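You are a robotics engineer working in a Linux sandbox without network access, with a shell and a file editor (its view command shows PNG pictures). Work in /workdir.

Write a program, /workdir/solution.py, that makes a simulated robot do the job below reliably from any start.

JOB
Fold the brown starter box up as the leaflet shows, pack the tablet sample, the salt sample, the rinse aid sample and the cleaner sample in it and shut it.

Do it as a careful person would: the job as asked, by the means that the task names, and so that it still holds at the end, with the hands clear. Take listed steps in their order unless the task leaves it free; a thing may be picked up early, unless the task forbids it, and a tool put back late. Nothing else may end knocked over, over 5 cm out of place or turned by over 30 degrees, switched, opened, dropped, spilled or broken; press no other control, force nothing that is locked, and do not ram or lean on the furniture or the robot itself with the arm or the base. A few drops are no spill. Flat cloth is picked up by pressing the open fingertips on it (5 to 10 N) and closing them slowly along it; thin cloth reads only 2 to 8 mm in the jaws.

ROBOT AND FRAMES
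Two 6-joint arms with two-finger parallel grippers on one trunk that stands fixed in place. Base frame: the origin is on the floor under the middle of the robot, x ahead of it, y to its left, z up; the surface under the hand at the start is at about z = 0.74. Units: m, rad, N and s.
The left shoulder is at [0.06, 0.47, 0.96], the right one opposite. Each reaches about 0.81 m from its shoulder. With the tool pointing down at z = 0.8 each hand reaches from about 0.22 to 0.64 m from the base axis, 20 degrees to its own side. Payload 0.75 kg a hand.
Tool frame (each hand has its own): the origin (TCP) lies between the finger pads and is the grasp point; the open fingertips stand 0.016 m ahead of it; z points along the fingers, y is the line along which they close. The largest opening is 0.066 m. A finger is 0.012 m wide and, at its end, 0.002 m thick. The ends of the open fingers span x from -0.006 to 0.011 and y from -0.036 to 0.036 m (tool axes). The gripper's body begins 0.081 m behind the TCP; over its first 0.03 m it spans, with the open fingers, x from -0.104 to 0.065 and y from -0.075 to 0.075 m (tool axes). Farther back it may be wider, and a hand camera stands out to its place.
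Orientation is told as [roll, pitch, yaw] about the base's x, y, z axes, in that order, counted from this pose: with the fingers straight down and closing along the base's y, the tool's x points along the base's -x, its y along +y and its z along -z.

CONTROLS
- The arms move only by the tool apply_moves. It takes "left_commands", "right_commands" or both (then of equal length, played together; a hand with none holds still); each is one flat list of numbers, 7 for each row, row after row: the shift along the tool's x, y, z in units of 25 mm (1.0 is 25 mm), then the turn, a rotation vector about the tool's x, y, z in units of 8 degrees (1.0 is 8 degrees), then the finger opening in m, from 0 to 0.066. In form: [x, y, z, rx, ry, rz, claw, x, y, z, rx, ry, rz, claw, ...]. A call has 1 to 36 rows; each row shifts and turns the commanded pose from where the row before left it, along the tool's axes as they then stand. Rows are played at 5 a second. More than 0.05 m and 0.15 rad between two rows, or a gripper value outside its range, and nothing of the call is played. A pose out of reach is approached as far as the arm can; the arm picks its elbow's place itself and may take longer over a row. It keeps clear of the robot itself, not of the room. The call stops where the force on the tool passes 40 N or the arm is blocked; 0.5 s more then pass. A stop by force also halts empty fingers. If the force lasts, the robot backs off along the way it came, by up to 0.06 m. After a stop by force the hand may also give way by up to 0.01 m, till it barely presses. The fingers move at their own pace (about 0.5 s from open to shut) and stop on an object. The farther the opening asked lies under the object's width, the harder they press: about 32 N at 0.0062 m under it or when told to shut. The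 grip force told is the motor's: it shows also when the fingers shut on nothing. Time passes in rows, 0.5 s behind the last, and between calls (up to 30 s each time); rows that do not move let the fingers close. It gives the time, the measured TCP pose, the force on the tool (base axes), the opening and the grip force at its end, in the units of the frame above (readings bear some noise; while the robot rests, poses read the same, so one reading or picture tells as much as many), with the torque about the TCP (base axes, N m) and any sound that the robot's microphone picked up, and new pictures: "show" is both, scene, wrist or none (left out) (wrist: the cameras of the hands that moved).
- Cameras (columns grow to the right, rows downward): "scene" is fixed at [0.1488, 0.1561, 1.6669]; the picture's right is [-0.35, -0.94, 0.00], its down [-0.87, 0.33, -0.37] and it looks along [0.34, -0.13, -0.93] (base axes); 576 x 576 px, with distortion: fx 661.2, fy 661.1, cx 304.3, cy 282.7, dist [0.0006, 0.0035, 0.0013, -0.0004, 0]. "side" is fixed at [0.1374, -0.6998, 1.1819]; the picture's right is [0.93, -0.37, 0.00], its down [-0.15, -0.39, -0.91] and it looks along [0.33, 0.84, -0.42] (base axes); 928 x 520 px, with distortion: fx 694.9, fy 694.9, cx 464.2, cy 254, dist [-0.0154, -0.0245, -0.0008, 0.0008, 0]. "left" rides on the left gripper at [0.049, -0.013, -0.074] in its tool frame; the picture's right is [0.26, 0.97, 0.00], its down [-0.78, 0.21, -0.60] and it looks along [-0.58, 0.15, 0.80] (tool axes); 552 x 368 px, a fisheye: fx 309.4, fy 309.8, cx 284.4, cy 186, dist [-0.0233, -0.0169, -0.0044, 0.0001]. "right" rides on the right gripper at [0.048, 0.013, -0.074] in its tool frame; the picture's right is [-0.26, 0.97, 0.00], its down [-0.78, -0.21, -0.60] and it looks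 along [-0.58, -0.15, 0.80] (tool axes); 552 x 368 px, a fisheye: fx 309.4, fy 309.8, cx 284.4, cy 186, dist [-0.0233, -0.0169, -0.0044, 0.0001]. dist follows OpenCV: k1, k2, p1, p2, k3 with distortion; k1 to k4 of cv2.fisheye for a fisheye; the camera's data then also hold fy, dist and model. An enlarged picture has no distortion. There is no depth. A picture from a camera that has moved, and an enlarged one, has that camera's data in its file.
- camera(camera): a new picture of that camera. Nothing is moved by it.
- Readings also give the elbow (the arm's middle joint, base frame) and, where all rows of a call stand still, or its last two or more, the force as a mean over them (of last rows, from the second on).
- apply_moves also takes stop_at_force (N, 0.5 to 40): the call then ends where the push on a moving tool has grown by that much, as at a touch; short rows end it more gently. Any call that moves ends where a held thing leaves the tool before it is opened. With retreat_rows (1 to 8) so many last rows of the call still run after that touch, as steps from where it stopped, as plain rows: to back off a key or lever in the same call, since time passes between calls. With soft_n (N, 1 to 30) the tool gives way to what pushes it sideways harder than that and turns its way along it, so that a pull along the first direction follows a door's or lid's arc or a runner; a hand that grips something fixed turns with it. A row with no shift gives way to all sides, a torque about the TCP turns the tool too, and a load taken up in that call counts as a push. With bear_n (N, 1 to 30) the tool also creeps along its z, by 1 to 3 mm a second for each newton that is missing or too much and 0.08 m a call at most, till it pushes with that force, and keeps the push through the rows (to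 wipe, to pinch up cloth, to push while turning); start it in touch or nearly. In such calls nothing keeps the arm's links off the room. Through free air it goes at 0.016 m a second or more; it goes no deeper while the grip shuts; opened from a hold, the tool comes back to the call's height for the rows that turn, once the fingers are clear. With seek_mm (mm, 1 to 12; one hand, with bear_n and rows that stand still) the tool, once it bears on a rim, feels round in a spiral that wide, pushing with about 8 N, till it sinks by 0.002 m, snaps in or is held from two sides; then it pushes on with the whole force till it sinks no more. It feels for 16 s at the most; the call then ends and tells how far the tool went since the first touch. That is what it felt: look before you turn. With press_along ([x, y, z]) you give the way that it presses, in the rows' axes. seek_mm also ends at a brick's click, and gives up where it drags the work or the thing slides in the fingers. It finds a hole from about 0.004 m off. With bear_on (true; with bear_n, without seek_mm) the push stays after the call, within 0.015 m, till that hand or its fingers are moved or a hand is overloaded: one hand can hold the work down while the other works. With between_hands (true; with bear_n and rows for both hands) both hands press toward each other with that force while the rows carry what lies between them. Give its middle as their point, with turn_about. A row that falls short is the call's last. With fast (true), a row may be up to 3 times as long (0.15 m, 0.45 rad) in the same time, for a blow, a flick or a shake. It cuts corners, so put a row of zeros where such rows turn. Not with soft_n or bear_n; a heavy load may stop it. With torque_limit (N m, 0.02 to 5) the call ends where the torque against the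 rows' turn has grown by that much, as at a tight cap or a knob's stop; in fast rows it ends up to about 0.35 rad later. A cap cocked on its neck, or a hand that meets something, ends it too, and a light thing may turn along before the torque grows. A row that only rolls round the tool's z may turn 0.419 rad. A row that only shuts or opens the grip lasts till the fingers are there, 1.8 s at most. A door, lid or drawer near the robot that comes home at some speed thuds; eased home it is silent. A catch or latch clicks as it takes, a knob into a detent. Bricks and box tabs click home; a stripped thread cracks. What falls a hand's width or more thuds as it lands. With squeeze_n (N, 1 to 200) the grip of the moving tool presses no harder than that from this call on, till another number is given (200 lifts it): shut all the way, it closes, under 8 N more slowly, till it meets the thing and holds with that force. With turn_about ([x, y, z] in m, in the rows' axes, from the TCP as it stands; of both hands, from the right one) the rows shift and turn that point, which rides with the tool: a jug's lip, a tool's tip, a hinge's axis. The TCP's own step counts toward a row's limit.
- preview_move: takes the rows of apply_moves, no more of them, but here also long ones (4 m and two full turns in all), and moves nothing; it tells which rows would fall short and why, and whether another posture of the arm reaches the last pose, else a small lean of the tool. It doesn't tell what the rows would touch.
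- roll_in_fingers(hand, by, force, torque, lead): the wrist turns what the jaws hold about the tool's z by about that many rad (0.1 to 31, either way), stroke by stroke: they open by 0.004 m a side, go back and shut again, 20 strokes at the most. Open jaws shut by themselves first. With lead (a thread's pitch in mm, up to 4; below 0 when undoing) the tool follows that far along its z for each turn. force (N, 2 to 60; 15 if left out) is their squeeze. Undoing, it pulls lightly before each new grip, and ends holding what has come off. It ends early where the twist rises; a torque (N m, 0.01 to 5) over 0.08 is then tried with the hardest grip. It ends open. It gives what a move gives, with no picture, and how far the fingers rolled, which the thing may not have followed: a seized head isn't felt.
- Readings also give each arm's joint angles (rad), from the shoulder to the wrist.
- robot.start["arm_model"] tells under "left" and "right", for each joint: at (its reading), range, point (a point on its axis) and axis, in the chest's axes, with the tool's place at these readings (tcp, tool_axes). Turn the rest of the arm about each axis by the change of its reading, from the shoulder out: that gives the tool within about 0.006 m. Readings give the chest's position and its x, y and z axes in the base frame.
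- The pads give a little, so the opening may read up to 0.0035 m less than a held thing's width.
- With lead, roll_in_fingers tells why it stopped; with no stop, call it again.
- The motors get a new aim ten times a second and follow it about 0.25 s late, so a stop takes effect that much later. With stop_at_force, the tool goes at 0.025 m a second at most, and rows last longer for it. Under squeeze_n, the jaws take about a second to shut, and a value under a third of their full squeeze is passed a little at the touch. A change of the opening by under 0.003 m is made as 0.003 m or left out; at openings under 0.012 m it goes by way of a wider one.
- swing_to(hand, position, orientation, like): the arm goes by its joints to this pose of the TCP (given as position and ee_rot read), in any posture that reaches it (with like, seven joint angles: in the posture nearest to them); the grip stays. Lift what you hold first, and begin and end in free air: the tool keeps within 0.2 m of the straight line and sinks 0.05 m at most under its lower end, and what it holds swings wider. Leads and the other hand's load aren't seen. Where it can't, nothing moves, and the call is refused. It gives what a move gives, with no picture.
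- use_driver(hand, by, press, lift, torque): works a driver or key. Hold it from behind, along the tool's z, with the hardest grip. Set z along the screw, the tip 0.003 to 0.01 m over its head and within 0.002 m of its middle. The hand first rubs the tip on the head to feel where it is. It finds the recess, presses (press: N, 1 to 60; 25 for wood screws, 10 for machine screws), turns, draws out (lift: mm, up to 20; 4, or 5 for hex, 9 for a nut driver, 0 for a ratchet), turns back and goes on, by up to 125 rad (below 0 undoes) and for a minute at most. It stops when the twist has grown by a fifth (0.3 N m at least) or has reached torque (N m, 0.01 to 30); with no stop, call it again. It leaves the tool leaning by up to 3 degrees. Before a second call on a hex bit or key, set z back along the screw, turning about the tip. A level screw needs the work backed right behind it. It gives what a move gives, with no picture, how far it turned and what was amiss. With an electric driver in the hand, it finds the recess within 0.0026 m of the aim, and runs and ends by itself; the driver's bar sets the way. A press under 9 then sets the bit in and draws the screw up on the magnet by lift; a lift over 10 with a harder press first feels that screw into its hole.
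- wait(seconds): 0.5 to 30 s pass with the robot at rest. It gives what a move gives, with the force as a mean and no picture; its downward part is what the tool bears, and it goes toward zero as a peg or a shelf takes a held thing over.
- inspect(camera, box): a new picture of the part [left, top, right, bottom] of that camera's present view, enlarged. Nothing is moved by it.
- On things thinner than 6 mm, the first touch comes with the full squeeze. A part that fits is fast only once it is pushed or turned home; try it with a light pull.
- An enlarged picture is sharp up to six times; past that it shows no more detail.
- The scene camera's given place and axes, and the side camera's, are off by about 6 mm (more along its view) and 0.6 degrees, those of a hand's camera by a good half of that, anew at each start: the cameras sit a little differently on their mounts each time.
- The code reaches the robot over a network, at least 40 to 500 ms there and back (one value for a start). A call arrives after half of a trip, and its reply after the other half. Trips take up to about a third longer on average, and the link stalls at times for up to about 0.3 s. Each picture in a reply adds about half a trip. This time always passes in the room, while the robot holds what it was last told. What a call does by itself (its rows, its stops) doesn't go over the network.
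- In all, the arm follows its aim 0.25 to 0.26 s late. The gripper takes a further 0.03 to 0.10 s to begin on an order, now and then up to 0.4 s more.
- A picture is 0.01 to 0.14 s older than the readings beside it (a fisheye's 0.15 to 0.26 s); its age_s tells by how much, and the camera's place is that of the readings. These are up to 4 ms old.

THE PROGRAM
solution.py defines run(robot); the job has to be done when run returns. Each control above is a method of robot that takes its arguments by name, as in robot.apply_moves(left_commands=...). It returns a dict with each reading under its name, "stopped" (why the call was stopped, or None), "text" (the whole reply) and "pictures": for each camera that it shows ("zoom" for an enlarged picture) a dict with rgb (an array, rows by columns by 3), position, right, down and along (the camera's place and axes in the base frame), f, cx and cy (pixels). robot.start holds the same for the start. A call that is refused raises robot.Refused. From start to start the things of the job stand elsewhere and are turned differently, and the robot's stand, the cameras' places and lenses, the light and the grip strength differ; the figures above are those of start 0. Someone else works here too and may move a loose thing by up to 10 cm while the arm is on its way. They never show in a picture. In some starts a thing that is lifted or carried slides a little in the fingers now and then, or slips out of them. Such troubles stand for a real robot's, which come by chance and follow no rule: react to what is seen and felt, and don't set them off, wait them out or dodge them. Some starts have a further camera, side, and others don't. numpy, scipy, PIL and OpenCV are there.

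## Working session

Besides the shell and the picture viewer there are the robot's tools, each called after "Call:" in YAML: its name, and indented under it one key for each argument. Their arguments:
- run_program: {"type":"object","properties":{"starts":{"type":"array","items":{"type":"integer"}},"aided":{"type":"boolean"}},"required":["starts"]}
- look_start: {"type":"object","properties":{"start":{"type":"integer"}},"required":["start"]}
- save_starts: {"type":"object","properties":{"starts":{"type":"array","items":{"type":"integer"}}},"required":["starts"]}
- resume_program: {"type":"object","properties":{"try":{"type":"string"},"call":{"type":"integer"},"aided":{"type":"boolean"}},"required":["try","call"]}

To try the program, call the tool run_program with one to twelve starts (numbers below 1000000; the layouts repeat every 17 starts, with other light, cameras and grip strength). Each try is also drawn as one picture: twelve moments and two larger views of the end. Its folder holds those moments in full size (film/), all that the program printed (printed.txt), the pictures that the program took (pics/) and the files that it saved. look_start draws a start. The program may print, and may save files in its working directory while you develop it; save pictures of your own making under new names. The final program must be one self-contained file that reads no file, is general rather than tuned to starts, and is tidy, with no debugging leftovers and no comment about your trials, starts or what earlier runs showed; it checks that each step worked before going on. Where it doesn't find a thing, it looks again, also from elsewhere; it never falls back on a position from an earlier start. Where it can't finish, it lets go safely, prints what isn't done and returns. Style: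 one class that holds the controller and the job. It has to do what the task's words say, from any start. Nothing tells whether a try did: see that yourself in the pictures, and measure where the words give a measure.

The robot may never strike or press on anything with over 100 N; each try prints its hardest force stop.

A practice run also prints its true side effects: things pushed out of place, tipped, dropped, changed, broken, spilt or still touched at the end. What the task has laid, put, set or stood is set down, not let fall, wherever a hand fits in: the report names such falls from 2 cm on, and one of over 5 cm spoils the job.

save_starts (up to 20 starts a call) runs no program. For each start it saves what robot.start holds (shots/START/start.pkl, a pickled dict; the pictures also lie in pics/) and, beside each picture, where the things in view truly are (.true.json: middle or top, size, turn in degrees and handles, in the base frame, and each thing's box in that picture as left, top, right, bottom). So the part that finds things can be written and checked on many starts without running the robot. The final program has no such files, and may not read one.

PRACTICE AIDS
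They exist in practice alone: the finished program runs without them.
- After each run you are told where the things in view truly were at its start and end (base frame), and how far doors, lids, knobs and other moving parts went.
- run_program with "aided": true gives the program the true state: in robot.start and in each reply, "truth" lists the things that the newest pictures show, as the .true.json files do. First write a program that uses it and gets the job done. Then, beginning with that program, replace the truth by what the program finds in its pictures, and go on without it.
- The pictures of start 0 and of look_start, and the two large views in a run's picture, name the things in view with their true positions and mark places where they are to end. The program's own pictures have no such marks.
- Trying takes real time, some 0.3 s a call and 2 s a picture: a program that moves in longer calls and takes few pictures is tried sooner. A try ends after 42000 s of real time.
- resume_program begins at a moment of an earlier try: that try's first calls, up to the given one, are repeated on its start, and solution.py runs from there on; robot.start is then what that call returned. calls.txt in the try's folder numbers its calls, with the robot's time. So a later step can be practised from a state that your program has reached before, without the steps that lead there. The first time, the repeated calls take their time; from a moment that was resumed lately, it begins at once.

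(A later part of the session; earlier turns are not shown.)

```bash
cd /workdir; ls; wc -l src/*; ls exp dev; ls runs | tail -5
```

```text
dev
exp
pics
runs
shots
solution.py
src
start0
view
  175 src/10_head.py
  197 src/20_arm.py
  144 src/25_plan.py
  347 src/30_vision.py
   96 src/35_things.py
  386 src/40_fold.py
  140 src/50_pack.py
  151 src/60_job.py
 1636 total
dev:
devlib.py
fits.pkl
kin.py
last.sh
lib0.py
lib1.py
logs.sh
mk.py
mont.py
off.py
rect.py
t.py
t2.py
t3.py
t4.py
t5.py
vis.py

exp:
a.py
all.py
f1.py
f10.py
f11.py
f2.py
f3.py
f4.py
f5.py
f6.py
f7.py
f8.py
f9.py
lib_a.py
old
p1.py
six.py
069_start3
070_start3
070_start5
071_start3
072_start3
```

```bash
cd /workdir; cat src/10_head* src/20_arm* src/25_plan*
```

```text
"""Fold the starter box, pack the four samples and shut it."""
import re
from collections import Counter

import cv2
import numpy as np
from scipy.optimize import minimize
from scipy.spatial import ConvexHull, cKDTree
from scipy.spatial.transform import Rotation

MM = 0.001
DEG = np.pi / 180
TABLE = 0.74
HANDS = ("left", "right")
OTHER = {"left": "right", "right": "left"}
SIDE = {"left": 1, "right": -1}
OPEN = 0.066
UP = np.array([0.0, 0.0, 1.0])
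FREE = np.zeros(3)
HOVER = 0.11

# Arm: link lengths, joint limits and the behaviour of the servos.
SHOULDER = {hand: np.array([0.06, 0.47 * SIDE[hand], 0.96]) for hand in HANDS}
UPPER_ARM = np.array([0.05955, 0.0, 0.3])
FOREARM = 0.3
WRIST = 0.1998
JOINT_LOW = np.array([-2.0, -1.2, 0.42, -1.9, 0.2, -2.9])
JOINT_HIGH = np.array([2.0, 1.17, 2.7, 1.9, 2.05, 2.9])
EASY_LOW = np.array([-110, -60, 42, -100, 22, -150]) * DEG
EASY_HIGH = np.array([110, 60, 150, 100, 112, 150]) * DEG
TRUNK_FRONT, TRUNK_TOP = 0.172, 0.895
READ_SIGNS = {"left": np.array([-1, 1, 1, -1, 1, -1]), "right": np.ones(6)}
FRICTION_BAND = np.array([0.09, 0.78, 0.36, 0.14, 0.18, 0.14]) * DEG
SAG = np.array([0.0, 0.144, 0.13, 0.4, 0.4, 0.0]) * DEG
STIFFNESS = np.array([43.0, 250.0, 227.0, 10.4, 37.0, 10.4])
TOOL_DOWN = np.diag([-1.0, 1.0, -1.0])
FLANGE = np.array([[0.0, 0.0, 1.0], [0.0, 1.0, 0.0], [-1.0, 0.0, 0.0]])

# Hand, in tool axes (mm). A finger is given for the +y side of a shut hand.
FINGERTIP = np.array([2.6, 0.0, 16.5]) * MM
FINGER = np.array([
    [7.4, 0.5, 17.0], [-2.1, 0.5, 16.2], [7.4, 1.6, 17.0], [-2.1, 1.6, 16.2],
    [16.5, 5.0, -28], [15, 26, -28], [-19, 5, -28], [-19, 26, -28],
    [27, 6, -42], [27, 26, -42], [27, 7, -60], [27, 26, -60],
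    [-33, 7, -64], [-33, 26, -64], [12, 7, -81], [12, 26, -81], [-26, 7, -81], [-26, 26, -81]]) * MM
FINGER_OUTLINE = [((7.4, 1.6, 17.0), (12.0, 16.6, -10.0)), ((7.4, 0.6, 17.0), (-2.1, 0.5, 16.2)),
                  ((-2.1, 0.5, 16.2), (-13.5, 3.5, -13.8))]
FINGER_FACES = ConvexHull(FINGER).equations
HAND_BLOCKS = np.array([((-30, -75, -109), (16, 75, -81)), ((-33, -40, -109), (30, 40, -100)),
                        ((40, -27, -96), (66, 27, -70)), ((-104, -24, -158), (-52, 24, -104)),
                        ((-55, -22, -150), (22, 22, -105)), ((-42, -32, -215), (22, 32, -145))]) * MM

# The blank, lying flat (mm): x across, y from the front wall to the lid, z up from the card's middle.
CARD = 3.0
PANELS = {
    "base": (None, None, None, [(-91.5, -71.5), (91.5, -71.5), (91.5, 71.5), (-91.5, 71.5)], ""),
    "front": ("base", (0, -71.5), (-1, 0), [(-91.5, -116.5), (91.5, -116.5), (91.5, -71.5), (-91.5, -71.5)], "13"),
    "top": ("front", (0, -116.5), (-1, 0), [(-88.5, -123.5), (88.5, -123.5), (88.5, -116.5), (-88.5, -116.5)], "13"),
    "inner": ("top", (0, -123.5), (-1, 0),
              [(-88.5, -123.5), (-85.5, -165.5), (-68, -165.5), (-65, -168.5), (-35, -168.5), (-32, -165.5),
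               (32, -165.5), (35, -168.5), (65, -168.5), (68, -165.5), (85.5, -165.5), (88.5, -123.5)], "013579a"),
    "back": ("base", (0, 71.5), (1, 0), [(-91.5, 71.5), (91.5, 71.5), (91.5, 116.5), (-91.5, 116.5)], "13"),
    "lid": ("back", (0, 116.5), (1, 0), [(-87, 116.5), (87, 116.5), (87, 249.5), (-87, 249.5)], ""),
    "flap": ("lid", (0, 249.5), (1, 0), [(-82, 249.5), (82, 249.5), (70, 286), (-70, 286)], "123"),
}
for sign, mark in ((1, "+"), (-1, "-")):
    for name, parent, pivot, axis, corners, cuts in (
            ("side", "base", (91.5, 0), (0, -1), [(91.5, -68), (136.5, -68), (136.5, 68), (91.5, 68)], "1"),
            ("ear", "side" + mark, (115, -68), (-1, 0),
             [(94, -68), (94, -126), (124.5, -126), (134.7, -105.5), (134.7, -68)], "0123"),
            ("rear", "side" + mark, (115, 68), (1, 0),
             [(135, 68), (135, 100.5), (124.5, 121), (94.3, 121), (94.3, 68)], "0123"),
            ("wing", "lid", (87, 183), (0, -1),
             [(87, 243), (87, 124), (95, 125.5), (103, 130.5), (110, 138), (117, 148.5), (124.5, 164), (124.5, 229)],
             "1234567")):
        PANELS[name + mark] = (parent, (sign * pivot[0], pivot[1]), (axis[0], sign * axis[1]),
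                               [(sign * x, y) for x, y in corners], cuts)
FOLDS = [name for name in PANELS if name != "base"]

# The samples, in packing order: size (mm), tint (log of red and of blue over green), and berth in the box (mm, degrees).
SAMPLES = {"rinse aid": ((64, 32, 18), (-0.52, 0.47), (-35, 35, 0)),
           "cleaner": ((56, 36, 18), (0.50, -0.90), (35, 34, 0)),
           "tablet": ((62, 40, 18), (0.26, 0.52), (-31, -21, 90)),
           "salt": ((62, 40, 18), (-0.82, -0.04), (31, -21, 90))}
CORNERS = np.array([(x, y, z) for x in (-0.5, 0.5) for y in (-0.5, 0.5) for z in (0, 1)])

# Where each unknown sits in the vector that the pictures refine, and how well it is known beforehand.
SLOTS = {"left": slice(0, 12), "right": slice(12, 24), "scene": slice(24, 30), "box": slice(30, 33)}
SLOTS.update({name: slice(33 + i, 34 + i) for i, name in enumerate(FOLDS)})
ARM_SPREAD = np.r_[np.array([1.2, 1.2, 1.2, 3, 2.5, 3]) * DEG, [4 * MM] * 3, [0.4 * DEG] * 3]
SPREAD = np.r_[ARM_SPREAD, ARM_SPREAD, [8 * MM] * 3, [0.7 * DEG] * 3, 0.05, 0.05, 0.3, [0.5] * len(FOLDS)]


def turn(vector):
    angle = np.sqrt(vector[0] ** 2 + vector[1] ** 2 + vector[2] ** 2)
    if angle < 1e-12:
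        return np.eye(3)
    x, y, z = np.asarray(vector) / angle
    cross = np.array([[0, -z, y], [z, 0, -x], [-y, x, 0]])
    return np.eye(3) + np.sin(angle) * cross + (1 - np.cos(angle)) * cross @ cross


def turn_vector(matrix):
    return Rotation.from_matrix(matrix).as_rotvec()


def about_x(angle):
    c, s = np.cos(angle), np.sin(angle)
    return np.array([[1, 0, 0], [0, c, -s], [0, s, c]])


def about_y(angle):
    c, s = np.cos(angle), np.sin(angle)
    return np.array([[c, 0, s], [0, 1, 0], [-s, 0, c]])


def about_z(angle):
    c, s = np.cos(angle), np.sin(angle)
    return np.array([[c, -s, 0], [s, c, 0], [0, 0, 1]])


def unit(vector):
    vector = np.asarray(vector, float)
    return vector / (np.linalg.norm(vector, axis=-1, keepdims=True) + 1e-12)


def wrap(angle):
    return (angle + np.pi) % (2 * np.pi) - np.pi


def attitude(heading, tilt, roll=0.0):
    """Tool axes for fingers that lean by tilt toward heading and are rolled about themselves (degrees)."""
    return about_z(heading * DEG) @ about_y(-tilt * DEG) @ TOOL_DOWN @ about_z(roll * DEG)


def straddling(inward, tilt, lean, flip):
    """Tool axes for jaws that close across a crease. The fingers point inward by tilt and along it by lean."""
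    z = inward * np.sin(tilt * DEG) - UP * np.cos(tilt * DEG)
    y = (inward * np.cos(tilt * DEG) + UP * np.sin(tilt * DEG)) * flip
    return np.stack([np.cross(y, z), y, z], 1) @ about_y(-lean * DEG)


class Setback(Exception):
    """A step did not come out as it should."""


class Unfinished(Exception):
    """A step could not be done, for all its tries."""


class StarterBoxJob:
    def __init__(self, robot):
        self.robot = robot
        self.reply = robot.start
        self.scene_camera = robot.start["pictures"]["scene"]
        self.estimate = np.zeros(len(SPREAD))
        self.sent = {hand: self.read_pose(hand) for hand in HANDS}
        self.aim = {hand: self.read_joints(hand) for hand in HANDS}
        self.heading = {hand: np.zeros(6) for hand in HANDS}
        self.trim = {hand: np.zeros(6) for hand in HANDS}
        self.push = {hand: np.zeros(3) for hand in HANDS}
        self.width = {hand: OPEN for hand in HANDS}
        self.clicks = 0
        self.tries = Counter()
        self.doubtful = []
        self.samples = {}
        self.clutter = np.zeros((0, 3))
        self.mount = {}
        for hand in HANDS:
            place, axes = self.given_camera(robot.start["pictures"][hand])
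            tcp, tool = self.read_pose(hand)
            self.mount[hand] = tool.T @ (place - tcp), tool.T @ axes
        self.edges = self.cut_edges()
        self.grids = self.panel_grids()

    # ------------------------------------------------------------------ arm model

    @staticmethod
    def chain(hand, q):
        """TCP, tool axes, elbow and wrist for six joint angles."""
        axes = about_z(q[0]) @ about_y(q[1])
        elbow = SHOULDER[hand] + axes @ UPPER_ARM
        axes = axes @ about_y(q[2] - np.pi / 2)
        wrist = elbow + FOREARM * axes[:, 0]
        axes = axes @ about_x(q[3]) @ about_y(q[4]) @ about_x(q[5])
        return wrist + WRIST * axes[:, 0], axes @ FLANGE, elbow, wrist

    @staticmethod
    def solve(hand, tcp, tool):
        """Joint angles for a tool pose; the arm is stretched toward a pose that is out of reach."""
        reach = tcp - WRIST * tool[:, 2] - SHOULDER[hand]
        upper, lean = np.linalg.norm(UPPER_ARM), np.arctan2(UPPER_ARM[2], UPPER_ARM[0])
        span = min(np.linalg.norm(reach), upper + FOREARM - 1e-6)
        rise = np.arctan2(reach[2], np.hypot(reach[0], reach[1]))
        rise += np.arccos((upper ** 2 + span ** 2 - FOREARM ** 2) / (2 * upper * span))
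        bend = np.arccos((upper ** 2 + FOREARM ** 2 - span ** 2) / (2 * upper * FOREARM))
        q = [np.arctan2(reach[1], reach[0]), lean - rise, 1.5 * np.pi - bend - lean]
        rest = (about_z(q[0]) @ about_y(q[1] + q[2] - np.pi / 2)).T @ tool @ FLANGE.T
        return np.array(q + [np.arctan2(rest[1, 0], -rest[2, 0]), np.arccos(np.clip(rest[0, 0], -1, 1)),
                             np.arctan2(rest[0, 1], rest[0, 2])])

    def joint_axes(self, hand, q):
        """The direction of each joint's axis and a point on it."""
        _, tool, elbow, wrist = self.chain(hand, q)
        level = about_z(q[0])[:, 1]
        forearm = unit(wrist - elbow)
        directions = np.array([[0, 0, 1], level, level, forearm, turn(forearm * q[3]) @ level, tool[:, 2]])
        return directions, np.array([SHOULDER[hand], SHOULDER[hand], elbow, wrist, wrist, wrist])

    def tip_jacobian(self, hand, q):
        tcp, tool, _, _ = self.chain(hand, q)
        directions, points = self.joint_axes(hand, q)
        return np.cross(directions, tcp + tool @ FINGERTIP - points).T

    def weight_torque(self, hand, q):
        tcp, tool, elbow, wrist = self.chain(hand, q)
        directions, points = self.joint_axes(hand, q)
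        torque = np.zeros(6)
        for mass, centre, joints in ((0.8, 0.75 * elbow + 0.25 * SHOULDER[hand], 2), (0.75, (elbow + wrist) / 2, 3),
                                     (0.1, wrist, 3), (0.75, tcp + tool @ [-0.01, 0, -0.11], 6)):
            torque[:joints] -= 9.81 * mass * np.cross(directions, centre - points)[:joints, 2]
        return torque

    def read_pose(self, hand):
        angles = self.reply[hand + "_ee_rot"]
        return np.array(self.reply[hand + "_position"]), Rotation.from_euler("xyz", angles).as_matrix() @ TOOL_DOWN

    def read_joints(self, hand):
        return self.solve(hand, *self.read_pose(hand))

    def joints(self, hand):
        """The true joint angles: the readings with the calibrated offsets."""
        return self.read_joints(hand) + self.estimate[SLOTS[hand]][:6]

    def tip(self, hand, finger=0, q=None, width=None):
        """Where the middle of the fingertips is (finger 0), or the tip of the finger on the -y or +y side."""
        tcp, tool, _, _ = self.chain(hand, self.joints(hand) if q is None else q)
        width = self.reply[hand + "_width"] if width is None else width
        return tcp + tool @ (FINGERTIP + [0, finger * width / 2, 0])

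    def posture(self, hand, point, tool, finger=0, width=0.0):
        """Joint angles that put a fingertip at a point."""
        return self.solve(hand, point - tool @ (FINGERTIP + [0, finger * width / 2, 0]), tool)

    @staticmethod
    def in_range(q):
        return bool(np.all(q > JOINT_LOW) and np.all(q < JOINT_HIGH))

    def hand_parts(self, width):
        """The hand as convex parts in tool axes: the two fingers first."""
        parts = [(FINGER + [0, width / 2, 0]) * [1, side, 1] for side in (-1, 1)]
        for low, high in HAND_BLOCKS:
            parts.append(np.array(np.meshgrid(*zip(low, high))).reshape(3, -1).T)
        return parts

    def arm_parts(self, hand, q, width):
        tcp, tool, elbow, wrist = self.chain(hand, q)
        parts = [tcp + part @ tool.T for part in self.hand_parts(width)]
        corners = np.vstack([np.eye(3), -np.eye(3)]) * 0.042
        for a, b in ((wrist, elbow), (elbow, SHOULDER[hand])):
            parts.append(np.vstack([a + corners, b + corners]))
        return parts

    # ------------------------------------------------------------------ motion

    def command_pose(self, hand, q, push):
        """The pose to ask for, so that the soft joints end up at q and press with the force push."""
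        step = q - self.aim[hand]
        self.heading[hand] = np.clip(self.heading[hand] + step / (0.04 * DEG), -1, 1)
        self.aim[hand], self.push[hand] = q, push
        lead = FRICTION_BAND * self.heading[hand] - SAG * self.weight_torque(hand, q) + self.trim[hand]
        lead += self.tip_jacobian(hand, q).T @ push / STIFFNESS
        return self.chain(hand, q - self.estimate[SLOTS[hand]][:6] + lead)[:2]

    def play(self, tracks, carrying=False, **options):
        """Play rows of (joints, opening, push) for one hand or both."""
        count = max(len(track) for track in tracks.values())
        batch, sources = {hand: [] for hand in tracks}, []
        for index in range(count):
            goals = {}
            for hand, track in tracks.items():
                q, self.width[hand], push = track[min(index, len(track) - 1)]
                goals[hand] = self.command_pose(hand, q, push)
            pieces = 1 + int(max(max(np.linalg.norm(goal[0] - self.sent[hand][0]) / 0.048,
                                     np.linalg.norm(turn_vector(self.sent[hand][1].T @ goal[1])) / 0.145)
                                 for hand, goal in goals.items()))
            sources += [index] * pieces
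            for hand, (place, axes) in goals.items():
                shift = (place - self.sent[hand][0]) / pieces
                swing = turn_vector(self.sent[hand][1].T @ axes) / pieces
                for piece in range(pieces):
                    before = self.sent[hand][1] @ turn(swing * piece)
                    batch[hand].append([*(before.T @ shift / 0.025), *(swing / (8 * DEG)), self.width[hand]])
                self.sent[hand] = place, axes
        size = -(-len(sources) // -(-len(sources) // 36))
        for first in range(0, len(sources), size):
            commands = {hand + "_commands": [float(v) for row in rows[first:first + size] for v in row]
                        for hand, rows in batch.items()}
            self.reply = self.robot.apply_moves(**commands, **options)
            self.clicks += sum(line.count("click") for line in self.reply["text"].splitlines() if "heard" in line)
            stopped = self.reply["stopped"]
            if stopped or "out of reach" in self.reply["text"]:
                for hand in tracks:
                    self.start_afresh(hand)
                if stopped and (carrying or "left the tool" not in stopped):
                    raise Setback(stopped.split(";")[0])
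                # Card that leaves the jaws is no mishap: the rest of the rows follow.
                row = re.search(r"row (\d+)", stopped or "")
                if row:
                    index = sources[min(first + int(row.group(1)), len(sources) - 1)]
                    self.play({hand: track[min(index, len(track) - 1):] for hand, track in tracks.items()})
                return

    def start_afresh(self, hand):
        """After a stop, the robot holds the hand where it has got to."""
        q = self.read_joints(hand)
        self.sent[hand] = self.chain(hand, q - SAG * self.weight_torque(hand, q))[:2]
        self.aim[hand] = self.joints(hand)
        self.heading[hand], self.trim[hand], self.push[hand] = np.zeros(6), np.zeros(6), np.zeros(3)

    def swing(self, hand, q):
        """Go to a posture straight through joint space."""
        self.trim[hand] = np.zeros(6)
        place, axes = self.command_pose(hand, q, np.zeros(3))
        angles = Rotation.from_matrix(axes @ TOOL_DOWN).as_euler("xyz")
        self.reply = self.robot.swing_to(hand=hand, position=place.tolist(), orientation=angles.tolist(),
                                         like=np.insert(q * READ_SIGNS[hand], 2, 0.0).tolist())
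        self.sent[hand] = place, axes
        if self.reply["stopped"]:
            self.start_afresh(hand)
            raise Setback(self.reply["stopped"].split(";")[0])

    def set_width(self, hand, width, **options):
        if width != self.width[hand]:
            self.play({hand: [(self.aim[hand], width, self.push[hand])]}, **options)

    def line_track(self, hand, stops, step=0.01, finger=0, start=None):
        """Rows along which a fingertip runs straight from stop to stop: (point, tool axes, opening, push)."""
        q, width, push = start or (self.aim[hand], self.width[hand], self.push[hand])
        here, tool = self.tip(hand, finger, q, width), self.chain(hand, q)[1]
        track = []
        for point, axes, opening, force in stops:
            swing = turn_vector(tool.T @ axes)
            count = 1 + int(max(np.linalg.norm(point - here) / step, np.linalg.norm(swing) / min(0.13, 12 * step),
                                abs(opening - width) / (2 * step) if finger else 0))
            for share in np.linspace(0, 1, count + 1)[1:]:
                gap = width + (opening - width) * share if finger else opening
                q = self.posture(hand, here + (point - here) * share, tool @ turn(swing * share), finger, gap)
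                track.append((q, gap, push + (np.asarray(force, float) - push) * share))
            here, tool, width, push = point, axes, opening, np.asarray(force, float)
        return track

    def glide(self, hand, point, tool=None, width=None, push=(0, 0, 0), step=0.01, finger=0, **options):
        tool = self.chain(hand, self.aim[hand])[1] if tool is None else tool
        width = self.width[hand] if width is None else width
        track = self.line_track(hand, [(np.asarray(point, float), tool, width, push)], step, finger)
        self.play({hand: track}, **options)

    def settle(self, hand, tolerance=0.8 * MM, tries=3):
        """In free air, work off what the servos still miss of the aim."""
        for _ in range(tries):
            if np.linalg.norm(self.tip(hand) - self.tip(hand, q=self.aim[hand])) < tolerance:
                return
            miss = self.aim[hand] - self.joints(hand)
            moving = np.abs(miss) > np.array([0.04, 0.04, 0.05, 0.25, 0.1, 0.5]) * DEG
            turned = moving & (miss * self.heading[hand] <= 0)
            self.heading[hand] = np.where(moving, np.sign(miss), self.heading[hand])
            self.trim[hand] = self.trim[hand] + np.where(moving, np.where(turned, 0.5, 0.9) * miss, 0)
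            self.play({hand: [(self.aim[hand], self.width[hand], self.push[hand])]})

    def parked(self, hand):
        return self.posture(hand, np.array([0.30, 0.43 * SIDE[hand], 0.95]), attitude(-20 * SIDE[hand], 5))

    def trace(self, hand, stops, finger=0, step=0.005, most=5.0, extra=FREE):
        """Lead a fingertip from stop to stop against a load; what it lags is made up by a push of at most so many N."""
        for point, tool, width, push in stops:
            self.glide(hand, point, tool, width, push + extra, step, finger)
            slope = self.tip_jacobian(hand, self.aim[hand])
            lag = point - self.tip(hand, finger, width=width)
            extra = extra + 0.7 * np.linalg.solve(slope / STIFFNESS @ slope.T, lag)
            extra = extra * min(1.0, most / (np.linalg.norm(extra) + 1e-9))
        return extra

    def come_down(self, hand, stop, finger=0):
        """Swing to above a stop and lower the fingertip to it."""
        point, tool, width, _ = stop
        above = np.r_[point[:2], max(point[2] + 0.03, TABLE + HOVER)]
        self.set_width(hand, width)
        self.swing(hand, self.posture(hand, above, tool, finger, width))
        self.glide(hand, point, tool, finger=finger, step=0.012)

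    def withdraw(self, hand, way=FREE):
        """Ease the push, then leave by a shift and upward, and park."""
        tool, width = self.chain(hand, self.aim[hand])[1], self.width[hand]
        here = self.tip(hand, 0, self.aim[hand], width)
        clear = here + way + UP * 0.004
        above = np.r_[clear[:2], max(clear[2] + 0.03, TABLE + HOVER)]
        track = [(self.aim[hand], width, self.push[hand] * share) for share in (0.5, 0.0)]
        track += self.line_track(hand, [(clear, tool, width, FREE), (above, tool, width, FREE)], 0.012, start=track[-1])
        self.play({hand: track})
        self.park(hand)

    def park(self, hand):
        if np.abs(self.aim[hand] - self.parked(hand)).max() > 0.01:
            self.swing(hand, self.parked(hand))

    def back_off(self):
        """Let go of whatever the hands hold or press, and take them out of the way."""
        for hand in sorted(HANDS, key=lambda hand: np.linalg.norm(self.push[hand])) * 2:
            try:
                if self.tip(hand)[2] < TABLE + 0.19:
                    self.set_width(hand, min(self.reply[hand + "_width"] + 0.012, OPEN))
                    self.withdraw(hand, -self.chain(hand, self.aim[hand])[1][:, 2] * 0.03)
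                self.park(hand)
            except (Setback, self.robot.Refused):
                self.start_afresh(hand)

    # ------------------------------------------------------------------ keeping clear

    @staticmethod
    def panel_grids():
        """Points all over each panel."""
        grids = {}
        for name, (_, _, _, corners, _) in PANELS.items():
            corners = np.array(corners, np.float32)
            spans = [np.linspace(low, high, 2 + int((high - low) / 8)) for low, high in zip(corners.min(0), corners.max(0))]
            grids[name] = np.array([(x, y, 0) for x in spans[0] for y in spans[1]
                                    if cv2.pointPolygonTest(corners, (float(x), float(y)), True) > -0.5]) * MM
        return grids

    def card_points(self, skip=()):
        """Points on those panels that stand up from the table."""
        points = np.vstack([shift + self.grids[name] @ axes.T
                            for name, (shift, axes) in self.panel_frames().items() if name not in skip])
        return points[points[:, 2] > TABLE + 0.007]

    def arm_points(self, hand, poses):
        """Points all over an arm in some poses of (joints, opening)."""
        shares = np.array([0.0, 0.25, 0.5])[:, None, None, None]
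        points = np.vstack([(part[:, None] * shares + part * (1 - shares)).reshape(-1, 3)
                            for q, width in poses for part in self.arm_parts(hand, q, width)[:-1]])
        return np.unique(np.round(points / 0.008), axis=0) * 0.008

    def gap(self, hand, q, width, points):
        """About how far a hand is from the nearest of some points."""
        tcp, tool, _, _ = self.chain(hand, q)
        local = (points - tcp) @ tool
        local = local[np.linalg.norm(local + [0, 0, 0.1], axis=1) < 0.16]
        if not len(local):
            return 0.04
        local[:, 1] = np.abs(local[:, 1])
        fingers = ((local - [0, width / 2, 0]) @ FINGER_FACES[:, :3].T + FINGER_FACES[:, 3]).max(1).min()
        blocks = np.maximum(HAND_BLOCKS[:, 0] - local[:, None], local[:, None] - HAND_BLOCKS[:, 1]).max(2).min()
        return min(fingers, blocks)

    def crowding(self, hand, q, width, card, arm):
        """By how many mm a hand lacks room from the table, the trunk, points on the card and points on the other arm."""
        tcp, tool, _, _ = self.chain(hand, q)
        body = tcp + np.vstack([part[4:] if len(part) > 8 else part for part in self.hand_parts(width)]) @ tool.T
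        lacks = [TABLE + 0.012 - body[:, 2].min(),
                 0.008 + np.minimum(TRUNK_FRONT - body[:, 0], TRUNK_TOP - body[:, 2]).max(),
                 0.006 - self.gap(hand, q, width, card), 0.022 - self.gap(hand, q, width, arm)]
        return np.maximum(lacks, 0) / MM

    @staticmethod
    def strain(q):
        """By how many degrees joints come too near their ends."""
        excess = np.maximum(np.maximum(EASY_LOW - q, q - EASY_HIGH), 0).sum() / DEG
        return excess + excess ** 2 / 10

    def rate(self, hand, options, card=None, arm=None):
        """Of options (cost, finger, stops), the one that the arm reaches best and with room to spare, and its poses."""
        card, arm = (np.zeros((0, 3)) if points is None else points for points in (card, arm))
        rated = []
        for cost, finger, stops in options:
            keys = [stops[i] for i in np.unique(np.linspace(0, len(stops) - 1, 5).round().astype(int))]
            poses = [(self.posture(hand, point, tool, finger, width), width) for point, tool, width, _ in keys]
            cost += np.abs(np.diff([q for q, _ in poses], axis=0)).max(initial=0) // 2.6 * 100
            rated.append((cost + max(self.strain(q) for q, _ in poses), finger, stops, poses))
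        best = (np.inf,)
        for cost, finger, stops, poses in sorted(rated, key=lambda entry: entry[0]):
            if cost >= best[0]:
                break
            lacks = np.max([self.crowding(hand, q, width, card, arm) for q, width in poses], 0)
            if cost + 2 * lacks.sum() < best[0]:
                best = cost + 2 * lacks.sum(), finger, stops, poses, lacks
        self.note_choice(hand, *best)
        return best[:4]

    def choose(self, hand, options, card=None, arm=None):
        return self.rate(hand, options, card, arm)[1:]

    def note_choice(self, hand, cost, finger, stops, poses, lacks):
        pass

    def bearing(self, hand, point):
        """The heading from a shoulder to a point, in degrees."""
        return np.arctan2(*(point - SHOULDER[hand])[1::-1]) / DEG

    def hold_down(self, hand, spots, poses, force=13.0):
        """Press the card on the table with both open fingertips, clear of the other hand in the given poses."""
        options = []
        for cost, spot in spots:
            point = self.on_box(*spot, CARD)
            for veer in range(-90, 91, 15):
                for tilt in range(0, 46, 5):
                    tool = attitude(self.bearing(hand, point) + veer, tilt)
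                    corner = UP * abs(tool[2] @ [4.8, 0, 0.4]) * MM
                    options += [(cost + abs(veer) / 30 + abs(tilt - 20) / 10 + (OPEN - width) * 60, 0,
                                 [(point + corner, tool, width, FREE)]) for width in (OPEN, 0.035, 0.01)]
        _, stops, _ = self.choose(hand, options, self.obstacles(), self.arm_points(OTHER[hand], poses))
        point, tool, width, _ = stops[0]
        self.come_down(hand, (point + UP * 0.008, tool, width, FREE))
        self.settle(hand, 1.5 * MM)
        self.play({hand: [(self.posture(hand, point + UP * height, tool), width, -UP * force * share)
                          for height, share in ((0.004, 0), (0.001, 0), (0, 0.15), (0, 0.4), (0, 0.7), (0, 1))]})
```

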